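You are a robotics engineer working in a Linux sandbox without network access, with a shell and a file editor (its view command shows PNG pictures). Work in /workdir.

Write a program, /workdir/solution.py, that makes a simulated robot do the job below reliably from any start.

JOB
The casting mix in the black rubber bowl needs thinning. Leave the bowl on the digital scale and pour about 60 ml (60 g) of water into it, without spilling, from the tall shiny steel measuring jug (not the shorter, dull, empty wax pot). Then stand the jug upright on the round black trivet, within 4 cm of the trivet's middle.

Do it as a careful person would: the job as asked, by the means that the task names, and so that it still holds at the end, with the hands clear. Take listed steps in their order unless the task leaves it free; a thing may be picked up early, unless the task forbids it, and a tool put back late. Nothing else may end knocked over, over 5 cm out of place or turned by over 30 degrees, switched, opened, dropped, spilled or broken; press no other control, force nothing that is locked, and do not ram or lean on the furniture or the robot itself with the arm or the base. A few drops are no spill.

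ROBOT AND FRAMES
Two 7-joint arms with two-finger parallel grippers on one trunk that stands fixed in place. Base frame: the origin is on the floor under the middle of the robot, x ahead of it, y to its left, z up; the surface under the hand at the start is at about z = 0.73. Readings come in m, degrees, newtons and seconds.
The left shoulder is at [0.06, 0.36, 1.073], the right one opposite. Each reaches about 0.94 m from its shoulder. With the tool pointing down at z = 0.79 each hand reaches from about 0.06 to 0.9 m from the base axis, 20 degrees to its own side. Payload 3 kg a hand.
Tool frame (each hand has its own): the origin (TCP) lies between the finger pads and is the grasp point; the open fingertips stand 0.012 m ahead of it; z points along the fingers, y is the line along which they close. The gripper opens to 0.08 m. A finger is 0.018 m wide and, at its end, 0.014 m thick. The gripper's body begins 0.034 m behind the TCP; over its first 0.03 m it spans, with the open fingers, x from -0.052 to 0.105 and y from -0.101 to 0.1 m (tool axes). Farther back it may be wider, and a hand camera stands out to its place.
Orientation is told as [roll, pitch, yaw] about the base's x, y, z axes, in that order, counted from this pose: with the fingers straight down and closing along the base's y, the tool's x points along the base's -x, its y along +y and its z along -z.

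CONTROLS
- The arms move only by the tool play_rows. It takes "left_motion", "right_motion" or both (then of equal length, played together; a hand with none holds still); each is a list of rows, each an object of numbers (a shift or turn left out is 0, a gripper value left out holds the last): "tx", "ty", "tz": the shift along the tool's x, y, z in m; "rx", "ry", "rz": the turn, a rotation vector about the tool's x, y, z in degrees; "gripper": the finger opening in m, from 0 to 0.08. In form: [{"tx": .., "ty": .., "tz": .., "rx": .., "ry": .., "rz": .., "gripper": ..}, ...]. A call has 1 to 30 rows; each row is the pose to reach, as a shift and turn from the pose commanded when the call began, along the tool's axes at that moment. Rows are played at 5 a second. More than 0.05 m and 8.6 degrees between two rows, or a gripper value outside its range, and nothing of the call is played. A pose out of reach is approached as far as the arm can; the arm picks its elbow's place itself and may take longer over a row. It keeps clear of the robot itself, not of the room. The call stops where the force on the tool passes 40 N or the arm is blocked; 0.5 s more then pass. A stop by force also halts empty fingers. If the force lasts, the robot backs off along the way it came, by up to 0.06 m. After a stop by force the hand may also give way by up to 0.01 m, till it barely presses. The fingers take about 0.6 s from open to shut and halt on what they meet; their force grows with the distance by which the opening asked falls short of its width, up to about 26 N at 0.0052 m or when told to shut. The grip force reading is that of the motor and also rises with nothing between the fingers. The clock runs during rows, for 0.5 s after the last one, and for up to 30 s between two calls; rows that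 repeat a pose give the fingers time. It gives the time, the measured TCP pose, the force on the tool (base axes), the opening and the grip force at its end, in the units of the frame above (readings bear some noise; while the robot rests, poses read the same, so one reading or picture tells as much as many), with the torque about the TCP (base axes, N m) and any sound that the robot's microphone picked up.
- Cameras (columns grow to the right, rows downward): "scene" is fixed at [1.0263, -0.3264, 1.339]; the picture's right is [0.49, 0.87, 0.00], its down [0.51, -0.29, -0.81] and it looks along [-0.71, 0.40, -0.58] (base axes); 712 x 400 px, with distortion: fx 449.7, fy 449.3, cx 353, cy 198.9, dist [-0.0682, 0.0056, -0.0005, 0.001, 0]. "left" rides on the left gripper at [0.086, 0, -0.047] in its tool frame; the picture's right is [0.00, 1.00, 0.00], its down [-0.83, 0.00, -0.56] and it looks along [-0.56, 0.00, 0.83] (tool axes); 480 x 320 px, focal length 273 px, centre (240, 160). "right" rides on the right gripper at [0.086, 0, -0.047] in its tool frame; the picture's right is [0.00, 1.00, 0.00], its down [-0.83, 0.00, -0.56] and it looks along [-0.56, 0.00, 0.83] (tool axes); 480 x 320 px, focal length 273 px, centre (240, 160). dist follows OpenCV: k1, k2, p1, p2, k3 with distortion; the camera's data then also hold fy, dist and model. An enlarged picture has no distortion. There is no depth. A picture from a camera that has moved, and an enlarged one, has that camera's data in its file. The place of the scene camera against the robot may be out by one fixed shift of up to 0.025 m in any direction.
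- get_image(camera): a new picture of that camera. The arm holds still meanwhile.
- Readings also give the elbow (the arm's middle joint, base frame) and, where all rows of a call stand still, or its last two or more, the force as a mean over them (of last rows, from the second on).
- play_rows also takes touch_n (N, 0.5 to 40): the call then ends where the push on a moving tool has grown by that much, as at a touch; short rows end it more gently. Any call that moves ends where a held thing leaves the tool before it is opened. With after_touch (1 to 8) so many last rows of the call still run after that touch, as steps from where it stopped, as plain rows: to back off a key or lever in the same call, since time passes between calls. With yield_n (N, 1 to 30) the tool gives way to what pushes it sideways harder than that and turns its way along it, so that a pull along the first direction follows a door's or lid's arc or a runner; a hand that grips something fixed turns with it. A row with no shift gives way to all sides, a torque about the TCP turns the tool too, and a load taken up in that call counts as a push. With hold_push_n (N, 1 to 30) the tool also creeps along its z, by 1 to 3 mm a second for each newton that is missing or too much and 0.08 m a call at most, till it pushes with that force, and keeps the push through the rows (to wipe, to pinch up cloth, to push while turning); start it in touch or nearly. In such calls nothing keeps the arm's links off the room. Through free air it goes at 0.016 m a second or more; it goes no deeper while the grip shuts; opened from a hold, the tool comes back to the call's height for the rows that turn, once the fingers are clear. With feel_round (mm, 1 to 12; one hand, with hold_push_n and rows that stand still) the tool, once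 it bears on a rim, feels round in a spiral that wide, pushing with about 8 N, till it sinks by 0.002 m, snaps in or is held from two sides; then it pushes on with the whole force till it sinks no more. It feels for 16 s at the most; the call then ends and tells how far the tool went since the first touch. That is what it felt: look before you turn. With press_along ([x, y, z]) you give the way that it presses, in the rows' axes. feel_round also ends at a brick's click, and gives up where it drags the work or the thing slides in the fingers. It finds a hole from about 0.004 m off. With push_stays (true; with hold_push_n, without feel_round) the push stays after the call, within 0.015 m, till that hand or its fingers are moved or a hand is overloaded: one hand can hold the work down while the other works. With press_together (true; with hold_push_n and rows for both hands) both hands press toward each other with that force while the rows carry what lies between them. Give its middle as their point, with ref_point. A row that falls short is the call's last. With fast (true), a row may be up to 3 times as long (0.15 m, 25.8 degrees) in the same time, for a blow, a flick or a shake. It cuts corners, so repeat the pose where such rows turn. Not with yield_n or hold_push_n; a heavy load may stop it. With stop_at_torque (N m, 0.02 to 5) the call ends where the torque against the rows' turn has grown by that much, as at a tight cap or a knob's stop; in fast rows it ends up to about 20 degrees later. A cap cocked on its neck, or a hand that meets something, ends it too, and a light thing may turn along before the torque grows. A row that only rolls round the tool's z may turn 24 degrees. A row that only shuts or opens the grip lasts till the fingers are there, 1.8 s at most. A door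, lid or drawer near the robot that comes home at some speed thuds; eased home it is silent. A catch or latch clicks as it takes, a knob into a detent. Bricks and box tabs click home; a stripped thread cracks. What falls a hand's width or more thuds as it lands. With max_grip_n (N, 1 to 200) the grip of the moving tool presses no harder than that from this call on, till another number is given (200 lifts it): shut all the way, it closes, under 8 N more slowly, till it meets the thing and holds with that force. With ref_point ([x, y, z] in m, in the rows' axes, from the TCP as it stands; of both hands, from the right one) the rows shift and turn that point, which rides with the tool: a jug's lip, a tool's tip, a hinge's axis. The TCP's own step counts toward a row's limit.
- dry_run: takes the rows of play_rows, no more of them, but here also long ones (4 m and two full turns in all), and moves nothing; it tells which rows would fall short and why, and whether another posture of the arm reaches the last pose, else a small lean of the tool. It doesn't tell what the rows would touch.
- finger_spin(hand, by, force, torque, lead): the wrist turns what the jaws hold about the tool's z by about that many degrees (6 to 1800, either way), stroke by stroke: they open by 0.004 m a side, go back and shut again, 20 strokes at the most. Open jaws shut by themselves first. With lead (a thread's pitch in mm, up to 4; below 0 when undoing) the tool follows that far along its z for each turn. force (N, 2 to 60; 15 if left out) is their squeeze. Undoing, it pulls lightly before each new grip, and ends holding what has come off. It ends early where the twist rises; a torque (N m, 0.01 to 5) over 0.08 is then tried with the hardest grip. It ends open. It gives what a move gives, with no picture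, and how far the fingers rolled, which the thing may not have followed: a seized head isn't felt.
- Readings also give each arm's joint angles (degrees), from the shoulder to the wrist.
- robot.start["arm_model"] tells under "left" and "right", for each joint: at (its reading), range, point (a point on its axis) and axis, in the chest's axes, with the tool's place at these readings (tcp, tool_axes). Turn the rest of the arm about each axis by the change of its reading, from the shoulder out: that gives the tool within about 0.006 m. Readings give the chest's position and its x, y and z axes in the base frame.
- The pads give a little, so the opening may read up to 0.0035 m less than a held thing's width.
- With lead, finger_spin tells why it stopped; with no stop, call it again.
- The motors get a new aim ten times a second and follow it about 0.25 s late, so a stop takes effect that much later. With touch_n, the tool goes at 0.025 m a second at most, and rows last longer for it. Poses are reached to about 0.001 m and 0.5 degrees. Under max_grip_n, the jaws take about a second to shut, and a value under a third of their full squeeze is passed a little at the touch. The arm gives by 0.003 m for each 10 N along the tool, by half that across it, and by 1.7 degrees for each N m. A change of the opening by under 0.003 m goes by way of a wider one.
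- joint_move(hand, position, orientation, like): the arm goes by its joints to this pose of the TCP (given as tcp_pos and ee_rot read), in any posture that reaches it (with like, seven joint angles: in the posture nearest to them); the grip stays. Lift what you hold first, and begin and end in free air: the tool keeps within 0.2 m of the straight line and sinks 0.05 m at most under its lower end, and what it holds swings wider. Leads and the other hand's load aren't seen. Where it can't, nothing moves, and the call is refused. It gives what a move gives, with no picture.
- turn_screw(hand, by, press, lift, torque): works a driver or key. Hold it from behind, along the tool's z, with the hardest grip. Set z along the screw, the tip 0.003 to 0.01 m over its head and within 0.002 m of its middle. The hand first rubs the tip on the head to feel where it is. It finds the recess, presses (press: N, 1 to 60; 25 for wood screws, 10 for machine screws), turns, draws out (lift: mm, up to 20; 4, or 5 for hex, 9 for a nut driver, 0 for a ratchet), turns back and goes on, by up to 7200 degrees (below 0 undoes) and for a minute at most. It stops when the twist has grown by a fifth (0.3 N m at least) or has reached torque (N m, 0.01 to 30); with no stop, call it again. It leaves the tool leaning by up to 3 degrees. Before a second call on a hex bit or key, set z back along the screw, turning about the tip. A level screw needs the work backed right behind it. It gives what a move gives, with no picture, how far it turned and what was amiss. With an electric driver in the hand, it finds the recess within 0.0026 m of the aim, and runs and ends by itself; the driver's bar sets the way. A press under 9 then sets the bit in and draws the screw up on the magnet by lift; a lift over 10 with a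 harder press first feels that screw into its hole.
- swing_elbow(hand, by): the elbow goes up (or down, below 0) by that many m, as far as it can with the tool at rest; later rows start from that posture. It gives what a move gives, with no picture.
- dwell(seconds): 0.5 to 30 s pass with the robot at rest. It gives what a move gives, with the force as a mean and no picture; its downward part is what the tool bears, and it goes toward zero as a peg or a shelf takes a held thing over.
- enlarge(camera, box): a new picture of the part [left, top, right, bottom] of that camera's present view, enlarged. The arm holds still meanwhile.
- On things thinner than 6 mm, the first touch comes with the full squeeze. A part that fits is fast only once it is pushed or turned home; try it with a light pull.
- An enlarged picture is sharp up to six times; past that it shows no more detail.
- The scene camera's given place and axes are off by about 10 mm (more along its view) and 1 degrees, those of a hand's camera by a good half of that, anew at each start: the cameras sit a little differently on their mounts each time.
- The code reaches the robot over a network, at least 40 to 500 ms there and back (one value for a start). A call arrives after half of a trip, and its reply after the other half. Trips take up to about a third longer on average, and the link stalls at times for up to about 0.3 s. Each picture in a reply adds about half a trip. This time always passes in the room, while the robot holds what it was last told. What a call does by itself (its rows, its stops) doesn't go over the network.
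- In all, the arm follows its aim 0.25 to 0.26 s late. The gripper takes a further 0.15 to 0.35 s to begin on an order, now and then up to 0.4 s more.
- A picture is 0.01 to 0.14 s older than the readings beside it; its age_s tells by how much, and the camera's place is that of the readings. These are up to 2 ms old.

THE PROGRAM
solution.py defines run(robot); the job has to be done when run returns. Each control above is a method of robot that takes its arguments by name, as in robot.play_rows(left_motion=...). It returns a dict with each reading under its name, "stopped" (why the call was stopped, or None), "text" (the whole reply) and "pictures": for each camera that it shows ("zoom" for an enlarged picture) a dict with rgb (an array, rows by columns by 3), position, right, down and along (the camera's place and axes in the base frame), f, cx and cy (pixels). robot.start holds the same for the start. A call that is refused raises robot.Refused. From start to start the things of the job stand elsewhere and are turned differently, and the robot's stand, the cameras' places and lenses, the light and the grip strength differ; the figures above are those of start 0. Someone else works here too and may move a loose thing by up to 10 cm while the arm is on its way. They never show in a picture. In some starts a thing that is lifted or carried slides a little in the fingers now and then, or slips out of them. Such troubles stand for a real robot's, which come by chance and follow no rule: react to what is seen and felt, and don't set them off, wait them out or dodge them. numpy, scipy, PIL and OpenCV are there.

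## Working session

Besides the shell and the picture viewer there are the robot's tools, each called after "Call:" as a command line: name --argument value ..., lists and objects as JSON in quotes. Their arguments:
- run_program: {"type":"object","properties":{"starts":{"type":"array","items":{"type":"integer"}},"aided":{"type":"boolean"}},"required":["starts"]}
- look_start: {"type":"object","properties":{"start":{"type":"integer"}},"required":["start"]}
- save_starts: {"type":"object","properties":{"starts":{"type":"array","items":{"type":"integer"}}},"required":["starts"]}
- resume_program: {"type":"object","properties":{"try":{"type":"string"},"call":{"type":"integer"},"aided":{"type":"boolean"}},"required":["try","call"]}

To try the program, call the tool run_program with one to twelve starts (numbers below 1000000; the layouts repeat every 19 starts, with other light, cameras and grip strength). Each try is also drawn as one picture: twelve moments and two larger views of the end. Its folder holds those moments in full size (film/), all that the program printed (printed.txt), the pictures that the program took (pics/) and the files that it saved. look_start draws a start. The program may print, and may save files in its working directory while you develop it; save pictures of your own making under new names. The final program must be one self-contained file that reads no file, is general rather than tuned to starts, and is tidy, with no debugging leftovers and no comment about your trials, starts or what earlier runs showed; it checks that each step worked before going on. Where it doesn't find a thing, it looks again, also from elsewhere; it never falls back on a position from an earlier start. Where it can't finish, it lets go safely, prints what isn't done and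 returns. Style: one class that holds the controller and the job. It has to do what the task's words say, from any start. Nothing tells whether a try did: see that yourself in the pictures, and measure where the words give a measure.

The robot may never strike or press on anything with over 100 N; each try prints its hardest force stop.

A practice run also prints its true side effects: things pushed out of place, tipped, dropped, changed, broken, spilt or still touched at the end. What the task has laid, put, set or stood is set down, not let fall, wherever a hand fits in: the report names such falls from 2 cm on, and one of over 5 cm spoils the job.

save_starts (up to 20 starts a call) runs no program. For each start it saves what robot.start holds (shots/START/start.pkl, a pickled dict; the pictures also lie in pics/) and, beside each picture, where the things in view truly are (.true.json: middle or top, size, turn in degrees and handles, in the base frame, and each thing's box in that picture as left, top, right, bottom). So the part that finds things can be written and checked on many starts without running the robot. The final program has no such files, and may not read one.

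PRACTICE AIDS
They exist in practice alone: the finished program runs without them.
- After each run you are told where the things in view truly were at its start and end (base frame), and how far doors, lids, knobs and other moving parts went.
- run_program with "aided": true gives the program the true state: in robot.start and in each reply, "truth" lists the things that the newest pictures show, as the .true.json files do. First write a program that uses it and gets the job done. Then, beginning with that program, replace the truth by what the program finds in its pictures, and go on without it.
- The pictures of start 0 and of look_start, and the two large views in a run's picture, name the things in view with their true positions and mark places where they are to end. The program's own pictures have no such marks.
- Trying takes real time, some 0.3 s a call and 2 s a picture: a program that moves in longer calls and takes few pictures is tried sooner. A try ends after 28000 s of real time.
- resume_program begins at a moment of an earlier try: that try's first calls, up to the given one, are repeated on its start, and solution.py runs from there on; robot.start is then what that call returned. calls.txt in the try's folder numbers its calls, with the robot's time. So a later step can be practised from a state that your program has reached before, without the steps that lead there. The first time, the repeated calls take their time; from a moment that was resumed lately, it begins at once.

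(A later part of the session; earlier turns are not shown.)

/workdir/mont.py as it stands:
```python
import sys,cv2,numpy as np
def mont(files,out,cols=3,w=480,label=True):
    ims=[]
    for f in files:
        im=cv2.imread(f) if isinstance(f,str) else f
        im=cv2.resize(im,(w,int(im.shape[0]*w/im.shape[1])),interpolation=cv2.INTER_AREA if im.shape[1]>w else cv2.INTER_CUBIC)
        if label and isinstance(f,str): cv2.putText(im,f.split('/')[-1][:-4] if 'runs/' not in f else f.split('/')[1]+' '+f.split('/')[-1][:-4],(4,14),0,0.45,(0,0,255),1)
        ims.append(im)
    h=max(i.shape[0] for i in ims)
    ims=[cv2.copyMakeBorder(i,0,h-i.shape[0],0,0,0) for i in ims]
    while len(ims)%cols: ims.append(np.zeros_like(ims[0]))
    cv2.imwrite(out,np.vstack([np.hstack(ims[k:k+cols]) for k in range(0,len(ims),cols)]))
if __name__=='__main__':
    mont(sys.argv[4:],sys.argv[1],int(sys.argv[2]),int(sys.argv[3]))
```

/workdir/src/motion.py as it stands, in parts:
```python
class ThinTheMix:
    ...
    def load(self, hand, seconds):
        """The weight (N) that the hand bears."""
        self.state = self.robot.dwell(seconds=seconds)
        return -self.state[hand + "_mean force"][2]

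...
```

Call:
run_program --starts '[2,3,4,5,6,7,8,9]' --aided true

```text
start 2: the program ran to its end; ended at 127 s after 84 calls; force stops 0; side effects: none; picture: runs/006_start2/film.png
truly, at the start (base frame, m): steel measuring jug middle [0.584, 0.079, 0.799], turned -86.0 degrees; rubber mixing bowl middle [0.628, -0.104, 0.803], turned 92.0 degrees; trivet top [0.342, 0.158, 0.744], turned 145.0 degrees; red jar lid middle [0.515, 0.33, 0.812], turned 70.0 degrees; yellow jar lid middle [0.42, 0.365, 0.812], turned 65.0 degrees; ribbed scale mat middle [0.626, -0.105, 0.758], turned 92.0 degrees; red pigment cap middle [0.645, -0.465, 0.825], turned 125.0 degrees; orange jar lid middle [0.525, 0.42, 0.812], turned 82.0 degrees; yellow pigment cap middle [0.73, -0.415, 0.825], turned 100.0 degrees; digital scale middle [0.655, -0.103, 0.743], turned 92.0 degrees; wax pellet jar middle [0.515, 0.33, 0.773], turned 70.0 degrees; green jar lid middle [0.43, 0.455, 0.812], turned 90.0 degrees; blue jar lid middle [0.32, 0.41, 0.812], turned 75.0 degrees; stirring stick middle [0.678, 0.231, 0.804], turned -81.0 degrees; stirring stick middle [0.679, 0.244, 0.804], turned -110.0 degrees; unit button middle [0.719, -0.148, 0.751], slid to -0.0 (shut 0.0, open 0.001)
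truly, at the end (base frame, m): steel measuring jug middle [0.331, 0.168, 0.813], turned 137.0 degrees; rubber mixing bowl middle [0.628, -0.104, 0.803], turned 92.0 degrees; trivet top [0.342, 0.158, 0.744], turned 145.0 degrees; trivet middle [0.342, 0.158, 0.737], turned 145.0 degrees; yellow jar lid middle [0.42, 0.365, 0.812], turned 65.0 degrees; blue jar lid middle [0.32, 0.41, 0.812], turned 75.0 degrees; wax pellet jar middle [0.42, 0.365, 0.773], turned 65.0 degrees; wax pellet jar middle [0.32, 0.41, 0.773], turned 75.0 degrees; red jar lid middle [0.515, 0.33, 0.812], turned 70.0 degrees; green jar lid middle [0.43, 0.455, 0.812], turned 90.0 degrees; wax pellet jar middle [0.515, 0.33, 0.773], turned 70.0 degrees; purple jar lid middle [0.33, 0.5, 0.812], turned 80.0 degrees; wax pellet jar middle [0.43, 0.455, 0.773], turned 90.0 degrees; orange jar lid middle [0.525, 0.42, 0.812], turned 82.0 degrees; wax pellet jar middle [0.33, 0.5, 0.773], turned 80.0 degrees; wax pouring pot middle [0.507, 0.65, 0.848], turned 55.0 degrees
truly, parts that move: unit button slides from 0 (shut) to 1 (open) mm: -0 at the start, -0 to -0 on the way, -0 at the end; tare button slides from 0 (shut) to 1 (open) mm: -0 at the start, -0 to -0 on the way, -0 at the end; power button slides from 0 (shut) to 1 (open) mm: -0 at the start, -0 to -0 on the way, -0 at the end
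 rel shut/play_rows 21.2 [  0. -52.  41.  -0. -90.] w 0.0476 F 0.8 T [-0.12, 0.03, -0.02] roll 0 z 0.8404
grip 0.0476 19.9
weight 8.57 [-0.6, -0.04, -0.01]
route 0.2 [[0.58, 0.09, 0.76, 94.0], [0.51, 0.02, 0.76, -45.74]]
 rel carry/play_rows 33.2 [  0. -50.  46.   1. -90.] w 0.0485 F -8.6 T [0.39, 0.39, 0.01] roll 0 z 0.8648
observer -80 55 0.42 facing -46
 rel tilt/play_rows 49.8 [  1. -54.  50.  -4. -90.] w 0.0467 F -8.6 T [0.04, 0.03, -0.02] roll 45 z 0.9724
 rel untilt/play_rows 84.8 [  1. -51.  53.   2.  90.] w 0.0473 F -8.1 T [0.32, 0.38, -0.01] roll 0 z 0.8682
route 0.46 [[0.51, 0.02, 0.76, -45.74], [0.34, 0.16, 0.76, -45.74]]
 rel totrivet/play_rows 94.3 [  2. -33.  76.  -1. -86.] w 0.0379 F -0.6 T [0.02, 0.01, -0.02] roll -1 z 0.8741
STOP totrivet/play_rows stopped in row 4 (right hand): the held thing left the tool; the commanded pose is now the measured one
SETBACK carry totrivet
 rel shut/play_rows 111.2 [ -1. -52.  41.   1.  89.] w 0.0476 F 0.3 T [0.08, 0.07, 0.02] roll 0 z 0.8412
grip 0.0476 19.5
weight 8.16 [0.34, 0.36, 0.01]
route 0.38 [[0.48, 0.05, 0.76, -42.0], [0.34, 0.16, 0.76, -42.0]]
put at 0.8558 [0.4, 0.4, -6.7]
END jug-trivet [-0.002  0.001  0.   ]

start 3: the program ran to its end; ended at 153 s after 93 calls; force stops 0; side effects: none; picture: runs/006_start3/film.png
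truly, at the start (base frame, m): steel measuring jug middle [0.561, 0.197, 0.799], turned 63.0 degrees; rubber mixing bowl middle [0.728, -0.054, 0.803], turned 92.0 degrees; trivet top [0.438, -0.058, 0.744], turned -123.0 degrees; yellow jar lid middle [0.52, 0.415, 0.812], turned 65.0 degrees; red pigment cap middle [0.745, -0.415, 0.825], turned 125.0 degrees; red jar lid middle [0.615, 0.38, 0.812], turned 70.0 degrees; yellow pigment cap middle [0.83, -0.365, 0.825], turned 100.0 degrees; ribbed scale mat middle [0.726, -0.055, 0.758], turned 92.0 degrees; blue jar lid middle [0.42, 0.46, 0.812], turned 75.0 degrees; digital scale middle [0.755, -0.053, 0.743], turned 92.0 degrees; wax pellet jar middle [0.52, 0.415, 0.773], turned 65.0 degrees; unit button middle [0.819, -0.098, 0.751], slid to -0.0 (shut 0.0, open 0.001); pigment bottle middle [0.745, -0.415, 0.78], turned 125.0 degrees; green jar lid middle [0.53, 0.505, 0.812], turned 90.0 degrees; orange jar lid middle [0.625, 0.47, 0.812], turned 82.0 degrees; wax pellet jar middle [0.615, 0.38, 0.773], turned 70.0 degrees
truly, at the end (base frame, m): steel measuring jug middle [0.429, -0.048, 0.813], turned 134.0 degrees; rubber mixing bowl middle [0.728, -0.054, 0.803], turned 92.0 degrees; trivet middle [0.438, -0.058, 0.737], turned -123.0 degrees; stick beaker middle [0.807, 0.281, 0.779], turned 120.0 degrees; tare button middle [0.816, -0.003, 0.751], slid to -0.0 (shut 0.0, open 0.001); ribbed scale mat middle [0.726, -0.055, 0.758], turned 92.0 degrees; power button middle [0.832, -0.006, 0.748], slid to -0.0 (shut 0.0, open 0.001); digital scale middle [0.755, -0.053, 0.743], turned 92.0 degrees; wax pellet jar middle [0.615, 0.38, 0.773], turned 70.0 degrees; pillar candle mould middle [0.735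, 0.41, 0.78], turned 90.0 degrees; unit button middle [0.819, -0.098, 0.751], slid to -0.0 (shut 0.0, open 0.001); timer button middle [0.835, -0.094, 0.748], slid to -0.0 (shut 0.0, open 0.001)
truly, parts that move: unit button slides from 0 (shut) to 1 (open) mm: -0 at the start, -0 to -0 on the way, -0 at the end; pail handle turns from 122 (shut) to 0 (open) degrees: 122 at the start, 122 to 122 on the way, 122 at the end; tare button slides from 0 (shut) to 1 (open) mm: -0 at the start, -0 to -0 on the way, -0 at the end; power button slides from 0 (shut) to 1 (open) mm: -0 at the start, -0 to -0 on the way, -0 at the end; timer button slides from 0 (shut) to 1 (open) mm: -0 at the start, -0 to -0 on the way, -0 at the end
stage left Hold(bearing=0.0, radius=0.067, height=0.11, side=1, opening=0.062, width=0.047) [  0.56   0.19   0.73 -37.  ]
 rel shut/play_rows 33.6 [  0. -52.  39.   1. -90.] w 0.0478 F 0.4 T [0.1, -0.06, 0.02] roll 0 z 0.8395
grip 0.0478 22.1
weight 8.37 [0.5, -0.25, -0.02]
route 0.02 [[0.56, 0.19, 0.76, -117.0], [0.56, 0.19, 0.76, -37.0]]
put at 0.8401 [0.7, 0.1, -8.1]
 rel shut/play_rows 72.5 [ -0. -52.  42.   1. -90.] w 0.0476 F 0.4 T [0.07, 0.09, 0.02] roll 0 z 0.8406
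grip 0.0476 22.2
weight 8.76 [0.31, 0.46, 0.01]
route 0.22 [[0.55, 0.19, 0.76, -37.0], [0.61, 0.07, 0.76, -45.39]]
observer -80 55 0.42 facing -45
route 0.46 [[0.61, 0.07, 0.76, -45.39], [0.44, -0.06, 0.76, -45.39]]
put at 0.8563 [0.6, 0.1, -5.6]
END jug-trivet [-0.     0.001  0.   ]

start 4: the program ran to its end; ended at 156 s after 99 calls; force stops 0; side effects: none; picture: runs/006_start4/film.png
truly, at the start (base frame, m): steel measuring jug middle [0.675, 0.131, 0.799], turned -8.0 degrees; rubber mixing bowl middle [0.628, -0.054, 0.803], turned 92.0 degrees; trivet top [0.401, -0.129, 0.744], turned -53.0 degrees; stirring stick middle [0.683, 0.268, 0.804], turned -52.0 degrees; stirring stick middle [0.678, 0.281, 0.804], turned -81.0 degrees; red pigment cap middle [0.645, -0.415, 0.825], turned 125.0 degrees; stirring stick middle [0.695, 0.26, 0.804], turned -22.0 degrees; stirring stick middle [0.679, 0.295, 0.804], turned -110.0 degrees; stirring stick middle [0.708, 0.257, 0.804], turned 7.0 degrees; stirring stick middle [0.688, 0.307, 0.804], turned -142.0 degrees; yellow pigment cap middle [0.73, -0.365, 0.825], turned 100.0 degrees; red jar lid middle [0.515, 0.38, 0.812], turned 70.0 degrees; stirring stick middle [0.722, 0.262, 0.804], turned 37.0 degrees; stirring stick middle [0.701, 0.312, 0.804], turned -172.0 degrees; stirring stick middle [0.731, 0.275, 0.804], turned 69.0 degrees; stirring stick middle [0.715, 0.311, 0.804], turned 159.0 degrees
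truly, at the end (base frame, m): steel measuring jug middle [0.391, -0.119, 0.813], turned 137.0 degrees; rubber mixing bowl middle [0.628, -0.054, 0.803], turned 92.0 degrees; trivet top [0.401, -0.129, 0.744], turned -53.0 degrees; trivet middle [0.401, -0.129, 0.737], turned -53.0 degrees; ribbed scale mat middle [0.626, -0.054, 0.758], turned 92.0 degrees; yellow jar lid middle [0.42, 0.415, 0.812], turned 65.0 degrees; digital scale middle [0.655, -0.053, 0.743], turned 92.0 degrees; orange jar lid middle [0.525, 0.47, 0.812], turned 82.0 degrees; red jar lid middle [0.515, 0.38, 0.812], turned 70.0 degrees; wax pellet jar middle [0.42, 0.415, 0.773], turned 65.0 degrees; wax pellet jar middle [0.32, 0.46, 0.773], turned 75.0 degrees; wax pellet jar middle [0.525, 0.47, 0.773], turned 82.0 degrees; unit button middle [0.719, -0.098, 0.751], slid to -0.0 (shut 0.0, open 0.001); tare button middle [0.716, -0.003, 0.751], slid to -0.0 (shut 0.0, open 0.001); timer button middle [0.735, -0.094, 0.748], slid to -0.0 (shut 0.0, open 0.001); wax pellet jar middle [0.515, 0.38, 0.773], turned 70.0 degrees
truly, parts that move: tare button slides from 0 (shut) to 1 (open) mm: -0 at the start, -0 to -0 on the way, -0 at the end; power button slides from 0 (shut) to 1 (open) mm: -0 at the start, -0 to -0 on the way, -0 at the end; pail handle turns from 122 (shut) to 0 (open) degrees: 122 at the start, 122 to 122 on the way, 122 at the end; unit button slides from 0 (shut) to 1 (open) mm: -0 at the start, -0 to -0 on the way, -0 at the end; timer button slides from 0 (shut) to 1 (open) mm: -0 at the start, -0 to -0 on the way, -0 at the end
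stage left Hold(bearing=0.0, radius=0.067, height=0.11, side=1, opening=0.062, width=0.047) [ 6.60e-01  1.30e-01  7.30e-01 -3.08e+02]
 rel shut/play_rows 34.4 [  0. -52.  38.   1. -90.] w 0.0475 F 0.1 T [-0.02, -0.32, -0.01] roll 0 z 0.8386
grip 0.0475 37.2
weight 8.61 [-0.1, -0.58, 0.0]
route 0.13 [[0.66, 0.13, 0.76, -188.0], [0.66, 0.17, 0.76, -248.0], [0.66, 0.13, 0.76, -308.0]]
 rel stage/play_rows 42.7 [ -0. -53.  41.   3.  90.] w 0.0469 F -8.1 T [-0.58, -0.2, 0.01] roll 0 z 0.8653
put at 0.8418 [-0.1, 0.5, -7.9]
 rel shut/play_rows 76.6 [ -0. -51.  43.  -0. -90.] w 0.0476 F 0.8 T [-0.21, 0.19, 0.01] roll 0 z 0.8427
grip 0.0476 38.2
weight 8.44 [-0.48, 0.3, -0.01]
route 0.31 [[0.66, 0.13, 0.76, 52.0], [0.54, 0.1, 0.76, 5.15], [0.5, 0.06, 0.76, -41.69]]
observer -80 55 0.42 facing -42
route 0.48 [[0.5, 0.06, 0.76, -41.69], [0.49, 0.05, 0.76, -41.69], [0.4, -0.13, 0.76, -41.69]]
 rel totrivet/play_rows 146.4 [ -0. -53.  42.   3.  90.] w 0.047 F -8.4 T [0.36, 0.4, -0.04] roll 0 z 0.8712
put at 0.8571 [0.4, -0.7, -5.4]
END jug-trivet [-0.001  0.001  0.   ]

start 5: the program ran to its end; ended at 145 s after 84 calls; force stops 0; side effects: none; picture: runs/006_start5/film.png
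truly, at the start (base frame, m): steel measuring jug middle [0.502, -0.141, 0.799], turned -27.0 degrees; rubber mixing bowl middle [0.678, -0.154, 0.803], turned 92.0 degrees; trivet top [0.402, 0.156, 0.744], turned 83.0 degrees; red jar lid middle [0.565, 0.28, 0.812], turned 70.0 degrees; orange jar lid middle [0.575, 0.37, 0.812], turned 82.0 degrees; yellow jar lid middle [0.47, 0.315, 0.812], turned 65.0 degrees; stirring stick middle [0.729, 0.195, 0.804], turned -110.0 degrees; stirring stick middle [0.738, 0.207, 0.804], turned -142.0 degrees; stirring stick middle [0.728, 0.181, 0.804], turned -81.0 degrees; stirring stick middle [0.733, 0.168, 0.804], turned -52.0 degrees; stirring stick middle [0.751, 0.213, 0.804], turned -172.0 degrees; green jar lid middle [0.48, 0.405, 0.812], turned 90.0 degrees; wax pellet jar middle [0.565, 0.28, 0.773], turned 70.0 degrees; stirring stick middle [0.765, 0.211, 0.804], turned 159.0 degrees; stirring stick middle [0.745, 0.16, 0.804], turned -22.0 degrees; stirring stick middle [0.776, 0.203, 0.804], turned 130.0 degrees
truly, at the end (base frame, m): steel measuring jug middle [0.396, 0.166, 0.813], turned 127.0 degrees; rubber mixing bowl middle [0.678, -0.154, 0.803], turned 92.0 degrees; blue jar lid middle [0.37, 0.36, 0.812], turned 75.0 degrees; yellow jar lid middle [0.47, 0.315, 0.812], turned 65.0 degrees; trivet middle [0.402, 0.156, 0.737], turned 83.0 degrees; wax pellet jar middle [0.37, 0.36, 0.773], turned 75.0 degrees; wax pellet jar middle [0.47, 0.315, 0.773], turned 65.0 degrees; red jar lid middle [0.565, 0.28, 0.812], turned 70.0 degrees; green jar lid middle [0.48, 0.405, 0.812], turned 90.0 degrees; purple jar lid middle [0.38, 0.45, 0.812], turned 80.0 degrees; wax pellet jar middle [0.565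, 0.28, 0.773], turned 70.0 degrees; stirring stick middle [0.745, 0.16, 0.804], turned -22.0 degrees; stirring stick middle [0.733, 0.168, 0.804], turned -52.0 degrees; stirring stick middle [0.758, 0.157, 0.804], turned 7.0 degrees; stirring stick middle [0.728, 0.181, 0.804], turned -81.0 degrees; stirring stick middle [0.772, 0.162, 0.804], turned 37.0 degrees
truly, parts that move: tare button slides from 0 (shut) to 1 (open) mm: -0 at the start, -0 to -0 on the way, -0 at the end; unit button slides from 0 (shut) to 1 (open) mm: -0 at the start, -0 to -0 on the way, -0 at the end; power button slides from 0 (shut) to 1 (open) mm: -0 at the start, -0 to -0 on the way, -0 at the end; timer button slides from 0 (shut) to 1 (open) mm: -0 at the start, -0 to -0 on the way, -0 at the end
stage right Hold(bearing=0.0, radius=0.067, height=0.11, side=-1, opening=0.062, width=0.047) [ 0.49 -0.14  0.73 93.  ]
 rel shut/play_rows 20.1 [ -0.  52.  40.   1. -90.] w 0.0476 F 0.5 T [-0.06, -0.08, -0.01] roll 0 z 0.84
grip 0.0476 29.1
weight 8.57 [-0.27, -0.53, -0.01]
route 0.08 [[0.49, -0.14, 0.76, 153.0], [0.49, -0.14, 0.76, 93.0]]
put at 0.8398 [-1.1, 0.1, -8.0]
 rel shut/play_rows 54.1 [ -1. -52.  40.   1.  89.] w 0.0475 F 1.0 T [-0.13, 0.0, -0.05] roll 0 z 0.84
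grip 0.0475 28.2
weight 8.66 [-0.56, -0.06, 0.0]
route 0.23 [[0.49, -0.14, 0.76, 94.0], [0.53, -0.04, 0.76, 21.22], [0.57, -0.02, 0.76, -51.56]]
observer -80 55 0.42 facing -52
route 0.44 [[0.57, -0.02, 0.76, -51.56], [0.4, 0.16, 0.76, -51.56]]
put at 0.8548 [0.1, -0.1, -6.8]
END jug-trivet [0.002 0.    0.   ]

start 6: the program ran to its end; ended at 116 s after 63 calls; force stops 0; side effects: none; picture: runs/006_start6/film.png
truly, at the start (base frame, m): steel measuring jug middle [0.375, 0.094, 0.799], turned 52.0 degrees; rubber mixing bowl middle [0.628, -0.154, 0.803], turned 92.0 degrees; trivet top [0.378, -0.107, 0.744], turned -98.0 degrees; stirring stick middle [0.679, 0.194, 0.804], turned -110.0 degrees; stirring stick middle [0.688, 0.207, 0.804], turned -142.0 degrees; stirring stick middle [0.678, 0.181, 0.804], turned -81.0 degrees; stirring stick middle [0.701, 0.212, 0.804], turned -172.0 degrees; stirring stick middle [0.683, 0.168, 0.804], turned -52.0 degrees; stirring stick middle [0.715, 0.211, 0.804], turned 159.0 degrees; stirring stick middle [0.695, 0.159, 0.804], turned -22.0 degrees; stirring stick middle [0.726, 0.203, 0.804], turned 130.0 degrees; stirring stick middle [0.709, 0.157, 0.804], turned 7.0 degrees; red jar lid middle [0.515, 0.28, 0.812], turned 70.0 degrees; stirring stick middle [0.732, 0.189, 0.804], turned 99.0 degrees; stirring stick middle [0.722, 0.162, 0.804], turned 37.0 degrees; stirring stick middle [0.731, 0.175, 0.804], turned 69.0 degrees
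truly, at the end (base frame, m): steel measuring jug middle [0.37, -0.097, 0.813], turned 131.0 degrees; rubber mixing bowl middle [0.628, -0.154, 0.803], turned 92.0 degrees; trivet middle [0.378, -0.107, 0.737], turned -98.0 degrees; wax pouring pot middle [0.507, 0.6, 0.848], turned 55.0 degrees; ribbed scale mat middle [0.626, -0.155, 0.758], turned 92.0 degrees; green jar lid middle [0.43, 0.405, 0.812], turned 90.0 degrees; purple jar lid middle [0.33, 0.45, 0.812], turned 80.0 degrees; digital scale middle [0.655, -0.153, 0.743], turned 92.0 degrees; orange jar lid middle [0.525, 0.37, 0.812], turned 82.0 degrees; yellow jar lid middle [0.42, 0.315, 0.812], turned 65.0 degrees; red jar lid middle [0.515, 0.28, 0.812], turned 70.0 degrees; blue jar lid middle [0.32, 0.36, 0.812], turned 75.0 degrees; wax melter middle [0.505, 0.585, 0.764], turned 90.0 degrees; wax pellet jar middle [0.43, 0.405, 0.773], turned 90.0 degrees; wax pellet jar middle [0.33, 0.45, 0.773], turned 80.0 degrees; wax pellet jar middle [0.42, 0.315, 0.773], turned 65.0 degrees
truly, parts that move: tare button slides from 0 (shut) to 1 (open) mm: -0 at the start, -0 to -0 on the way, -0 at the end; power button slides from 0 (shut) to 1 (open) mm: -0 at the start, -0 to -0 on the way, -0 at the end; unit button slides from 0 (shut) to 1 (open) mm: -0 at the start, -0 to -0 on the way, -0 at the end; timer button slides from 0 (shut) to 1 (open) mm: -0 at the start, -0 to -0 on the way, -0 at the end
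 rel shut/play_rows 25.8 [ -0. -52.  39.   1.  90.] w 0.0474 F 0.0 T [0.12, -0.05, 0.01] roll 0 z 0.8393
grip 0.0474 24.7
weight 8.46 [0.45, -0.38, -0.02]
route 0.26 [[0.37, 0.08, 0.76, -128.0], [0.52, -0.02, 0.76, -50.06]]
 rel carry/play_rows 36.0 [ -0. -52.  43.   2. -90.] w 0.0474 F -8.6 T [0.43, 0.38, -0.02] roll 0 z 0.8649
observer -80 55 0.42 facing -50
route 0.41 [[0.52, -0.02, 0.76, -50.06], [0.38, -0.11, 0.76, -50.06]]
put at 0.858 [-0.4, -0.1, -5.7]
END jug-trivet [0.    0.001 0.   ]

start 7: the program ran to its end; ended at 103 s after 65 calls; force stops 0; side effects: none; picture: runs/006_start7/film.png
truly, at the start (base frame, m): steel measuring jug middle [0.59, 0.163, 0.799], turned 127.0 degrees; rubber mixing bowl middle [0.678, -0.104, 0.803], turned 92.0 degrees; trivet top [0.482, -0.14, 0.744], turned -38.0 degrees; red jar lid middle [0.565, 0.33, 0.812], turned 70.0 degrees; yellow jar lid middle [0.47, 0.365, 0.812], turned 65.0 degrees; trivet middle [0.482, -0.14, 0.737], turned -38.0 degrees; wax pellet jar middle [0.565, 0.33, 0.773], turned 70.0 degrees; stirring stick middle [0.728, 0.231, 0.804], turned -81.0 degrees; stirring stick middle [0.733, 0.218, 0.804], turned -52.0 degrees; orange jar lid middle [0.575, 0.42, 0.812], turned 82.0 degrees; stirring stick middle [0.729, 0.245, 0.804], turned -110.0 degrees; stirring stick middle [0.745, 0.21, 0.804], turned -22.0 degrees; wax pellet jar middle [0.47, 0.365, 0.773], turned 65.0 degrees; stirring stick middle [0.738, 0.257, 0.804], turned -142.0 degrees; blue jar lid middle [0.37, 0.41, 0.812], turned 75.0 degrees; stirring stick middle [0.758, 0.207, 0.804], turned 7.0 degrees
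truly, at the end (base frame, m): steel measuring jug middle [0.472, -0.13, 0.813], turned 133.0 degrees; rubber mixing bowl middle [0.678, -0.104, 0.803], turned 92.0 degrees; trivet middle [0.482, -0.14, 0.737], turned -38.0 degrees; stirring stick middle [0.745, 0.21, 0.804], turned -22.0 degrees; stirring stick middle [0.733, 0.218, 0.804], turned -52.0 degrees; stirring stick middle [0.758, 0.207, 0.804], turned 7.0 degrees; stirring stick middle [0.728, 0.231, 0.804], turned -81.0 degrees; stirring stick middle [0.772, 0.212, 0.804], turned 37.0 degrees; stirring stick middle [0.729, 0.245, 0.804], turned -110.0 degrees; ribbed scale mat middle [0.676, -0.104, 0.758], turned 92.0 degrees; stirring stick middle [0.781, 0.225, 0.804], turned 69.0 degrees; stirring stick middle [0.738, 0.257, 0.804], turned -142.0 degrees; stirring stick middle [0.782, 0.24, 0.804], turned 99.0 degrees; stirring stick middle [0.751, 0.263, 0.804], turned -172.0 degrees; stirring stick middle [0.765, 0.261, 0.804], turned 159.0 degrees; stirring stick middle [0.776, 0.253, 0.804], turned 130.0 degrees
truly, parts that move: tare button slides from 0 (shut) to 1 (open) mm: -0 at the start, -0 to -0 on the way, -0 at the end; power button slides from 0 (shut) to 1 (open) mm: -0 at the start, -0 to -0 on the way, -0 at the end
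 rel shut/play_rows 22.6 [  1. -51.  43.  -0. -90.] w 0.048 F -0.1 T [0.11, 0.08, -0.04] roll 0 z 0.8423
grip 0.048 25.8
weight 8.68 [0.49, 0.31, 0.01]
route 0.22 [[0.6, 0.15, 0.76, -53.0], [0.56, 0.02, 0.76, -47.5]]
observer -80 55 0.42 facing -48
 rel tilt/play_rows 48.1 [  1. -53.  42.  -4. -90.] w 0.0472 F -8.1 T [0.06, 0.06, -0.02] roll 45 z 0.9733
route 0.46 [[0.56, 0.02, 0.76, -47.5], [0.48, -0.02, 0.76, -47.5], [0.48, -0.14, 0.76, -47.5]]
put at 0.8571 [-0.5, -0.4, -9.1]
END jug-trivet [-0.001  0.001  0.   ]

start 8: the program ran to its end; ended at 158 s after 151 calls; force stops 0; side effects: none; picture: runs/006_start8/film.png
truly, at the start (base frame, m): steel measuring jug middle [0.429, -0.091, 0.799], turned 154.0 degrees; rubber mixing bowl middle [0.678, -0.104, 0.803], turned 92.0 degrees; trivet top [0.375, 0.192, 0.744], turned -120.0 degrees; red jar lid middle [0.565, 0.33, 0.812], turned 70.0 degrees; stirring stick middle [0.728, 0.231, 0.804], turned -81.0 degrees; stirring stick middle [0.733, 0.218, 0.804], turned -52.0 degrees; stirring stick middle [0.729, 0.245, 0.804], turned -110.0 degrees; stirring stick middle [0.745, 0.21, 0.804], turned -22.0 degrees; stirring stick middle [0.738, 0.257, 0.804], turned -142.0 degrees; stirring stick middle [0.758, 0.207, 0.804], turned 7.0 degrees; stirring stick middle [0.751, 0.263, 0.804], turned -172.0 degrees; yellow jar lid middle [0.47, 0.365, 0.812], turned 65.0 degrees; stirring stick middle [0.772, 0.212, 0.804], turned 37.0 degrees; stirring stick middle [0.765, 0.261, 0.804], turned 159.0 degrees; stirring stick middle [0.781, 0.225, 0.804], turned 69.0 degrees; stirring stick middle [0.776, 0.253, 0.804], turned 130.0 degrees
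truly, at the end (base frame, m): steel measuring jug middle [0.366, 0.203, 0.813], turned 133.0 degrees; rubber mixing bowl middle [0.678, -0.104, 0.803], turned 92.0 degrees; blue jar lid middle [0.37, 0.41, 0.812], turned 75.0 degrees; trivet middle [0.375, 0.192, 0.737], turned -120.0 degrees; yellow jar lid middle [0.47, 0.365, 0.812], turned 65.0 degrees; wax pellet jar middle [0.37, 0.41, 0.773], turned 75.0 degrees; wax pellet jar middle [0.47, 0.365, 0.773], turned 65.0 degrees; red jar lid middle [0.565, 0.33, 0.812], turned 70.0 degrees; green jar lid middle [0.48, 0.455, 0.812], turned 90.0 degrees; purple jar lid middle [0.38, 0.5, 0.812], turned 80.0 degrees; wax pellet jar middle [0.565, 0.33, 0.773], turned 70.0 degrees; wax pellet jar middle [0.48, 0.455, 0.773], turned 90.0 degrees; wax pellet jar middle [0.38, 0.5, 0.773], turned 80.0 degrees; orange jar lid middle [0.575, 0.42, 0.812], turned 82.0 degrees; wax pellet jar middle [0.575, 0.42, 0.773], turned 82.0 degrees; wax pouring pot middle [0.557, 0.65, 0.848], turned 55.0 degrees
truly, parts that move: unit button slides from 0 (shut) to 1 (open) mm: -0 at the start, -0 to -0 on the way, -0 at the end; timer button slides from 0 (shut) to 1 (open) mm: -0 at the start, -0 to -0 on the way, -0 at the end; tare button slides from 0 (shut) to 1 (open) mm: -0 at the start, -0 to -0 on the way, -0 at the end; power button slides from 0 (shut) to 1 (open) mm: -0 at the start, -0 to -0 on the way, -0 at the end
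 rel shut/play_rows 18.8 [  0. -52.  41.   1.  90.] w 0.0472 F 1.2 T [0.14, 0.27, 0.0] roll 0 z 0.8407
grip 0.0472 36.2
weight 8.44 [0.29, 0.49, -0.02]
route 0.27 [[0.44, -0.1, 0.76, -26.0], [0.56, 0.02, 0.76, -47.5]]
observer -80 55 0.42 facing -47
 rel untilt/play_rows 81.6 [  1. -53.  46.   2. -90.] w 0.0471 F -7.0 T [0.38, 0.37, 0.05] roll 0 z 0.868
SETBACK carry raise
SETBACK no hover
SETBACK no hover
SETBACK no hover
SETBACK no hover
SETBACK no hover
 rel shut/play_rows 139.3 [  0. -52.  39.   1. -90.] w 0.0472 F 0.6 T [0.08, 0.02, -0.02] roll 0 z 0.8396
grip 0.0472 36.1
weight 7.99 [0.39, 0.34, -0.02]
route 0.44 [[0.56, 0.02, 0.76, -47.0], [0.38, 0.19, 0.76, -47.0]]
put at 0.8539 [-0.6, -0.1, -6.4]
END jug-trivet [-0.     0.002  0.   ]

start 9: the program ran to its end; ended at 128 s after 64 calls; force stops 0; side effects: none; picture: runs/006_start9/film.png
truly, at the start (base frame, m): steel measuring jug middle [0.568, 0.141, 0.799], turned 99.0 degrees; rubber mixing bowl middle [0.678, -0.054, 0.803], turned 92.0 degrees; trivet top [0.357, -0.155, 0.744], turned -177.0 degrees; red pigment cap middle [0.695, -0.415, 0.825], turned 125.0 degrees; yellow pigment cap middle [0.78, -0.365, 0.825], turned 100.0 degrees; pigment bottle middle [0.695, -0.415, 0.78], turned 125.0 degrees; blue pigment cap middle [0.775, -0.465, 0.825], turned 85.0 degrees; stirring stick middle [0.733, 0.268, 0.804], turned -52.0 degrees; stirring stick middle [0.728, 0.281, 0.804], turned -81.0 degrees; pigment bottle middle [0.78, -0.365, 0.78], turned 100.0 degrees; stirring stick middle [0.745, 0.259, 0.804], turned -22.0 degrees; stirring stick middle [0.729, 0.294, 0.804], turned -110.0 degrees; stirring stick middle [0.759, 0.257, 0.804], turned 7.0 degrees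; stirring stick middle [0.738, 0.307, 0.804], turned -142.0 degrees; red jar lid middle [0.565, 0.38, 0.812], turned 70.0 degrees; stirring stick middle [0.772, 0.262, 0.804], turned 37.0 degrees
truly, at the end (base frame, m): steel measuring jug middle [0.347, -0.146, 0.813], turned 135.0 degrees; rubber mixing bowl middle [0.678, -0.054, 0.803], turned 92.0 degrees; trivet middle [0.357, -0.155, 0.737], turned -177.0 degrees; wax pellet jar middle [0.37, 0.46, 0.773], turned 75.0 degrees; ribbed scale mat middle [0.676, -0.055, 0.758], turned 92.0 degrees
truly, parts that move: tare button slides from 0 (shut) to 1 (open) mm: -0 at the start, -0 to -0 on the way, -0 at the end; power button slides from 0 (shut) to 1 (open) mm: -0 at the start, -0 to -0 on the way, -0 at the end; unit button slides from 0 (shut) to 1 (open) mm: -0 at the start, -0 to -0 on the way, -0 at the end; timer button slides from 0 (shut) to 1 (open) mm: -0 at the start, -0 to -0 on the way, -0 at the end
 rel shut/play_rows 27.9 [ -0. -52.  38.   1. -90.] w 0.0477 F 1.0 T [0.13, -0.02, -0.04] roll 0 z 0.8387
grip 0.0477 27.0
weight 8.49 [0.56, 0.1, 0.06]
route 0.16 [[0.57, 0.13, 0.76, -81.0], [0.56, 0.06, 0.76, -43.67]]
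observer -80 55 0.42 facing -44
route 0.49 [[0.56, 0.06, 0.76, -43.67], [0.36, -0.16, 0.76, -43.67]]
put at 0.8529 [0.7, -0.3, -5.3]
END jug-trivet [-0.001  0.     0.   ]
```

```bash
cd /workdir; for d in runs/006*; do echo == $d; grep -v '^route\|^observer' $d/printed.txt | cut -c1-220 ; done
```

```text
== runs/006_start2
 rel shut/play_rows 21.2 [  0. -52.  41.  -0. -90.] w 0.0476 F 0.8 T [-0.12, 0.03, -0.02] roll 0 z 0.8404
grip 0.0476 19.9
weight 8.57 [-0.6, -0.04, -0.01]
 rel carry/play_rows 33.2 [  0. -50.  46.   1. -90.] w 0.0485 F -8.6 T [0.39, 0.39, 0.01] roll 0 z 0.8648
 rel tilt/play_rows 49.8 [  1. -54.  50.  -4. -90.] w 0.0467 F -8.6 T [0.04, 0.03, -0.02] roll 45 z 0.9724
 rel untilt/play_rows 84.8 [  1. -51.  53.   2.  90.] w 0.0473 F -8.1 T [0.32, 0.38, -0.01] roll 0 z 0.8682
 rel totrivet/play_rows 94.3 [  2. -33.  76.  -1. -86.] w 0.0379 F -0.6 T [0.02, 0.01, -0.02] roll -1 z 0.8741
STOP totrivet/play_rows stopped in row 4 (right hand): the held thing left the tool; the commanded pose is now the measured one
SETBACK carry totrivet
 rel shut/play_rows 111.2 [ -1. -52.  41.   1.  89.] w 0.0476 F 0.3 T [0.08, 0.07, 0.02] roll 0 z 0.8412
grip 0.0476 19.5
weight 8.16 [0.34, 0.36, 0.01]
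put at 0.8558 [0.4, 0.4, -6.7]
END jug-trivet [-0.002  0.001  0.   ]
== runs/006_start3
stage left Hold(bearing=0.0, radius=0.067, height=0.11, side=1, opening=0.062, width=0.047) [  0.56   0.19   0.73 -37.  ]
 rel shut/play_rows 33.6 [  0. -52.  39.   1. -90.] w 0.0478 F 0.4 T [0.1, -0.06, 0.02] roll 0 z 0.8395
grip 0.0478 22.1
weight 8.37 [0.5, -0.25, -0.02]
put at 0.8401 [0.7, 0.1, -8.1]
 rel shut/play_rows 72.5 [ -0. -52.  42.   1. -90.] w 0.0476 F 0.4 T [0.07, 0.09, 0.02] roll 0 z 0.8406
grip 0.0476 22.2
weight 8.76 [0.31, 0.46, 0.01]
put at 0.8563 [0.6, 0.1, -5.6]
END jug-trivet [-0.     0.001  0.   ]
== runs/006_start4
stage left Hold(bearing=0.0, radius=0.067, height=0.11, side=1, opening=0.062, width=0.047) [ 6.60e-01  1.30e-01  7.30e-01 -3.08e+02]
 rel shut/play_rows 34.4 [  0. -52.  38.   1. -90.] w 0.0475 F 0.1 T [-0.02, -0.32, -0.01] roll 0 z 0.8386
grip 0.0475 37.2
weight 8.61 [-0.1, -0.58, 0.0]
 rel stage/play_rows 42.7 [ -0. -53.  41.   3.  90.] w 0.0469 F -8.1 T [-0.58, -0.2, 0.01] roll 0 z 0.8653
put at 0.8418 [-0.1, 0.5, -7.9]
 rel shut/play_rows 76.6 [ -0. -51.  43.  -0. -90.] w 0.0476 F 0.8 T [-0.21, 0.19, 0.01] roll 0 z 0.8427
grip 0.0476 38.2
weight 8.44 [-0.48, 0.3, -0.01]
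 rel totrivet/play_rows 146.4 [ -0. -53.  42.   3.  90.] w 0.047 F -8.4 T [0.36, 0.4, -0.04] roll 0 z 0.8712
put at 0.8571 [0.4, -0.7, -5.4]
END jug-trivet [-0.001  0.001  0.   ]
== runs/006_start5
stage right Hold(bearing=0.0, radius=0.067, height=0.11, side=-1, opening=0.062, width=0.047) [ 0.49 -0.14  0.73 93.  ]
 rel shut/play_rows 20.1 [ -0.  52.  40.   1. -90.] w 0.0476 F 0.5 T [-0.06, -0.08, -0.01] roll 0 z 0.84
grip 0.0476 29.1
weight 8.57 [-0.27, -0.53, -0.01]
put at 0.8398 [-1.1, 0.1, -8.0]
 rel shut/play_rows 54.1 [ -1. -52.  40.   1.  89.] w 0.0475 F 1.0 T [-0.13, 0.0, -0.05] roll 0 z 0.84
grip 0.0475 28.2
weight 8.66 [-0.56, -0.06, 0.0]
put at 0.8548 [0.1, -0.1, -6.8]
END jug-trivet [0.002 0.    0.   ]
== runs/006_start6
 rel shut/play_rows 25.8 [ -0. -52.  39.   1.  90.] w 0.0474 F 0.0 T [0.12, -0.05, 0.01] roll 0 z 0.8393
grip 0.0474 24.7
weight 8.46 [0.45, -0.38, -0.02]
 rel carry/play_rows 36.0 [ -0. -52.  43.   2. -90.] w 0.0474 F -8.6 T [0.43, 0.38, -0.02] roll 0 z 0.8649
put at 0.858 [-0.4, -0.1, -5.7]
END jug-trivet [0.    0.001 0.   ]
== runs/006_start7
 rel shut/play_rows 22.6 [  1. -51.  43.  -0. -90.] w 0.048 F -0.1 T [0.11, 0.08, -0.04] roll 0 z 0.8423
grip 0.048 25.8
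weight 8.68 [0.49, 0.31, 0.01]
 rel tilt/play_rows 48.1 [  1. -53.  42.  -4. -90.] w 0.0472 F -8.1 T [0.06, 0.06, -0.02] roll 45 z 0.9733
put at 0.8571 [-0.5, -0.4, -9.1]
END jug-trivet [-0.001  0.001  0.   ]
== runs/006_start8
 rel shut/play_rows 18.8 [  0. -52.  41.   1.  90.] w 0.0472 F 1.2 T [0.14, 0.27, 0.0] roll 0 z 0.8407
grip 0.0472 36.2
weight 8.44 [0.29, 0.49, -0.02]
 rel untilt/play_rows 81.6 [  1. -53.  46.   2. -90.] w 0.0471 F -7.0 T [0.38, 0.37, 0.05] roll 0 z 0.868
SETBACK carry raise
SETBACK no hover
SETBACK no hover
SETBACK no hover
SETBACK no hover
SETBACK no hover
 rel shut/play_rows 139.3 [  0. -52.  39.   1. -90.] w 0.0472 F 0.6 T [0.08, 0.02, -0.02] roll 0 z 0.8396
grip 0.0472 36.1
weight 7.99 [0.39, 0.34, -0.02]
put at 0.8539 [-0.6, -0.1, -6.4]
END jug-trivet [-0.     0.002  0.   ]
== runs/006_start9
 rel shut/play_rows 27.9 [ -0. -52.  38.   1. -90.] w 0.0477 F 1.0 T [0.13, -0.02, -0.04] roll 0 z 0.8387
grip 0.0477 27.0
weight 8.49 [0.56, 0.1, 0.06]
put at 0.8529 [0.7, -0.3, -5.3]
END jug-trivet [-0.001  0.     0.   ]
```

```bash
cd /workdir; python3 -c "
import pickle,cv2,numpy as np
np.set_printoptions(suppress=True,linewidth=150)
L=pickle.load(open('runs/006_start8/log.pkl','rb'))
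for c in L[:26]:
    j=c['truth']['steel measuring jug']; print(c['tag'],c['time'],j['centre'],j['yaw'],j['tilt'],c['tcp']['right'].round(4))
"; sed -n '48,75p' runs/006_start8/calls.txt | tr '\n' ';'
```

```text
survey:left 1.8 [0.429, -0.091, 0.799] 154.0 0 [ 0.5521 -0.1705  1.2667 -0.1    29.3    -0.1   ]
survey:right 1.8 [0.429, -0.091, 0.799] 154.0 0 [ 0.5521 -0.1705  1.2667 -0.1    29.3    -0.1   ]
view:right 7.1 [0.429, -0.091, 0.799] 154.0 0 [  0.4264  -0.0946   1.0555  -0.2     16.5    -10.4   ]
view:right 10.8 [0.429, -0.091, 0.799] 154.0 0 [ 0.437  -0.111   1.0554  0.1    16.4    79.9   ]
hover:right 12.5 [0.429, -0.091, 0.799] 154.0 0 [ 0.3795 -0.0691  0.9702  0.2     0.2    64.1   ]
low:right 13.8 [0.429, -0.091, 0.799] 154.0 0 [ 0.3794 -0.0673  0.895  -0.1     0.     64.2   ]
held:right 24.1 [0.426, -0.089, 0.824] 154.0 1 [ 0.3796 -0.0667  0.8647  0.     -0.2    64.2   ]
obs:left 31.9 [0.553, 0.033, 0.823] 132.0 1 [ 0.5175  0.0712  0.8645  0.     -0.4    42.7   ]
disp0:left 31.9 [0.553, 0.033, 0.823] 132.0 1 [ 0.5175  0.0712  0.8645  0.     -0.4    42.7   ]
obs45:left 44.5 [0.592, -0.009, 0.907] 132.0 43 [ 0.5857 -0.0027  0.9728 44.9     0.     42.6   ]
held45:right 44.5 [0.592, -0.009, 0.907] 132.0 42 [ 0.5857 -0.0027  0.9728 44.9     0.     42.6   ]
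disp48.0:left 50.7 [0.593, -0.012, 0.91] 132.0 45 [ 0.5892 -0.0076  0.9762 47.9     0.1    42.5   ]
disp50.0:left 55.8 [0.595, -0.013, 0.912] 132.0 47 [ 0.593  -0.0104  0.9785 49.8     0.1    42.6   ]
disp51.3:left 60.6 [0.595, -0.013, 0.914] 132.0 48 [ 0.5937 -0.0115  0.9803 50.9     0.1    42.6   ]
disp52.5:left 65.1 [0.595, -0.013, 0.916] 132.0 49 [ 0.5947 -0.0128  0.982  52.2    -0.1    42.6   ]
disp53.4:left 69.5 [0.595, -0.014, 0.917] 132.0 50 [ 0.5953 -0.0149  0.9831 53.3    -0.1    42.6   ]
disp54.3:left 73.8 [0.596, -0.014, 0.917] 132.0 51 [ 0.5973 -0.0157  0.9836 54.3    -0.1    42.6   ]
dispend:left 81.6 [0.563, 0.022, 0.822] 133.0 2 [ 0.527  0.061  0.868  0.3   -0.1   42.7  ]
held2:right 83.0 [0.553, 0.032, 0.818] 133.0 3 [ 0.5175  0.0711  0.864   0.1     0.     42.7   ]
triv:left 84.7 [0.553, 0.032, 0.818] 133.0 3 [ 0.5172  0.0712  0.8641  0.1     0.     42.7   ]
after:right 89.4 [0.554, 0.032, 0.799] 133.0 0 [ 0.5178  0.0707  0.8645  0.1     0.     42.7   ]
view:right 91.9 [0.554, 0.032, 0.799] 133.0 0 [ 0.5179  0.0706  0.8659  0.1     0.     42.2   ]
view:right 93.5 [0.554, 0.032, 0.799] 133.0 0 [ 0.5179  0.0706  0.8658  0.1     0.     42.2   ]
after:right 95.4 [0.554, 0.032, 0.799] 133.0 0 [ 0.5179  0.0706  0.8658  0.1     0.     42.2   ]
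view:right 97.8 [0.554, 0.032, 0.799] 133.0 0 [ 0.5174  0.0696  0.8676  0.1     0.     41.7   ]
view:right 99.5 [0.554, 0.032, 0.799] 133.0 0 [ 0.5174  0.0696  0.8676  0.1     0.     41.7   ]
48 74.0 s enlarge;49 76.7 s play_rows;50 81.6 s play_rows;51 81.7 s enlarge;52 83.0 s play_rows;53 83.2 s get_image;54 84.7 s play_rows;55 84.9 s get_image;56 85.8 s play_rows;57 86.7 s play_rows;58 88.6 s play_rows;59 89.4 s play_rows;60 89.6 s get_image;61 90.5 s play_rows;62 90.7 s dry_run;63 90.9 s dry_run;64 91.0 s dry_run;65 91.9 s play_rows;66 92.0 s get_image;67 92.3 s dry_run;68 92.4 s dry_run;69 92.6 s dry_run;70 93.5 s play_rows;71 93.6 s get_image;72 94.6 s play_rows;73 95.4 s play_rows;74 95.6 s get_image;75 96.5 s play_rows;
```

```bash
cd /workdir; cat > data.py <<'EOF'
import pickle,cv2,numpy as np,glob
np.set_printoptions(suppress=True,linewidth=170,precision=3)
def logs(pat):
    for d in sorted(glob.glob('runs/'+pat)):
        try: L=pickle.load(open(d+'/log.pkl','rb'))
        except Exception: continue
        for c in L: c['rgb']=cv2.imdecode(c['png'],1); c['run']=d[5:]
        yield d[5:],L
def bgr(c,label=None):
    im=c['rgb'][:,:,::-1].copy()
    cv2.putText(im,label or c['run']+' '+c['tag'],(4,16),0,0.55,(0,0,255),1); return im
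EOF
python3 -c "
from data import *
from mont import mont
ims=[]
for n,L in logs('006*'):
    if n[-1] in '2589':
        for t in ('survey:left','survey:right','view','hover'):
            ims.append(bgr([c for c in L if c['tag'].startswith(t)][0]))
mont(ims,'v/a.png',4,420)
"
```

```text
(no output)
```

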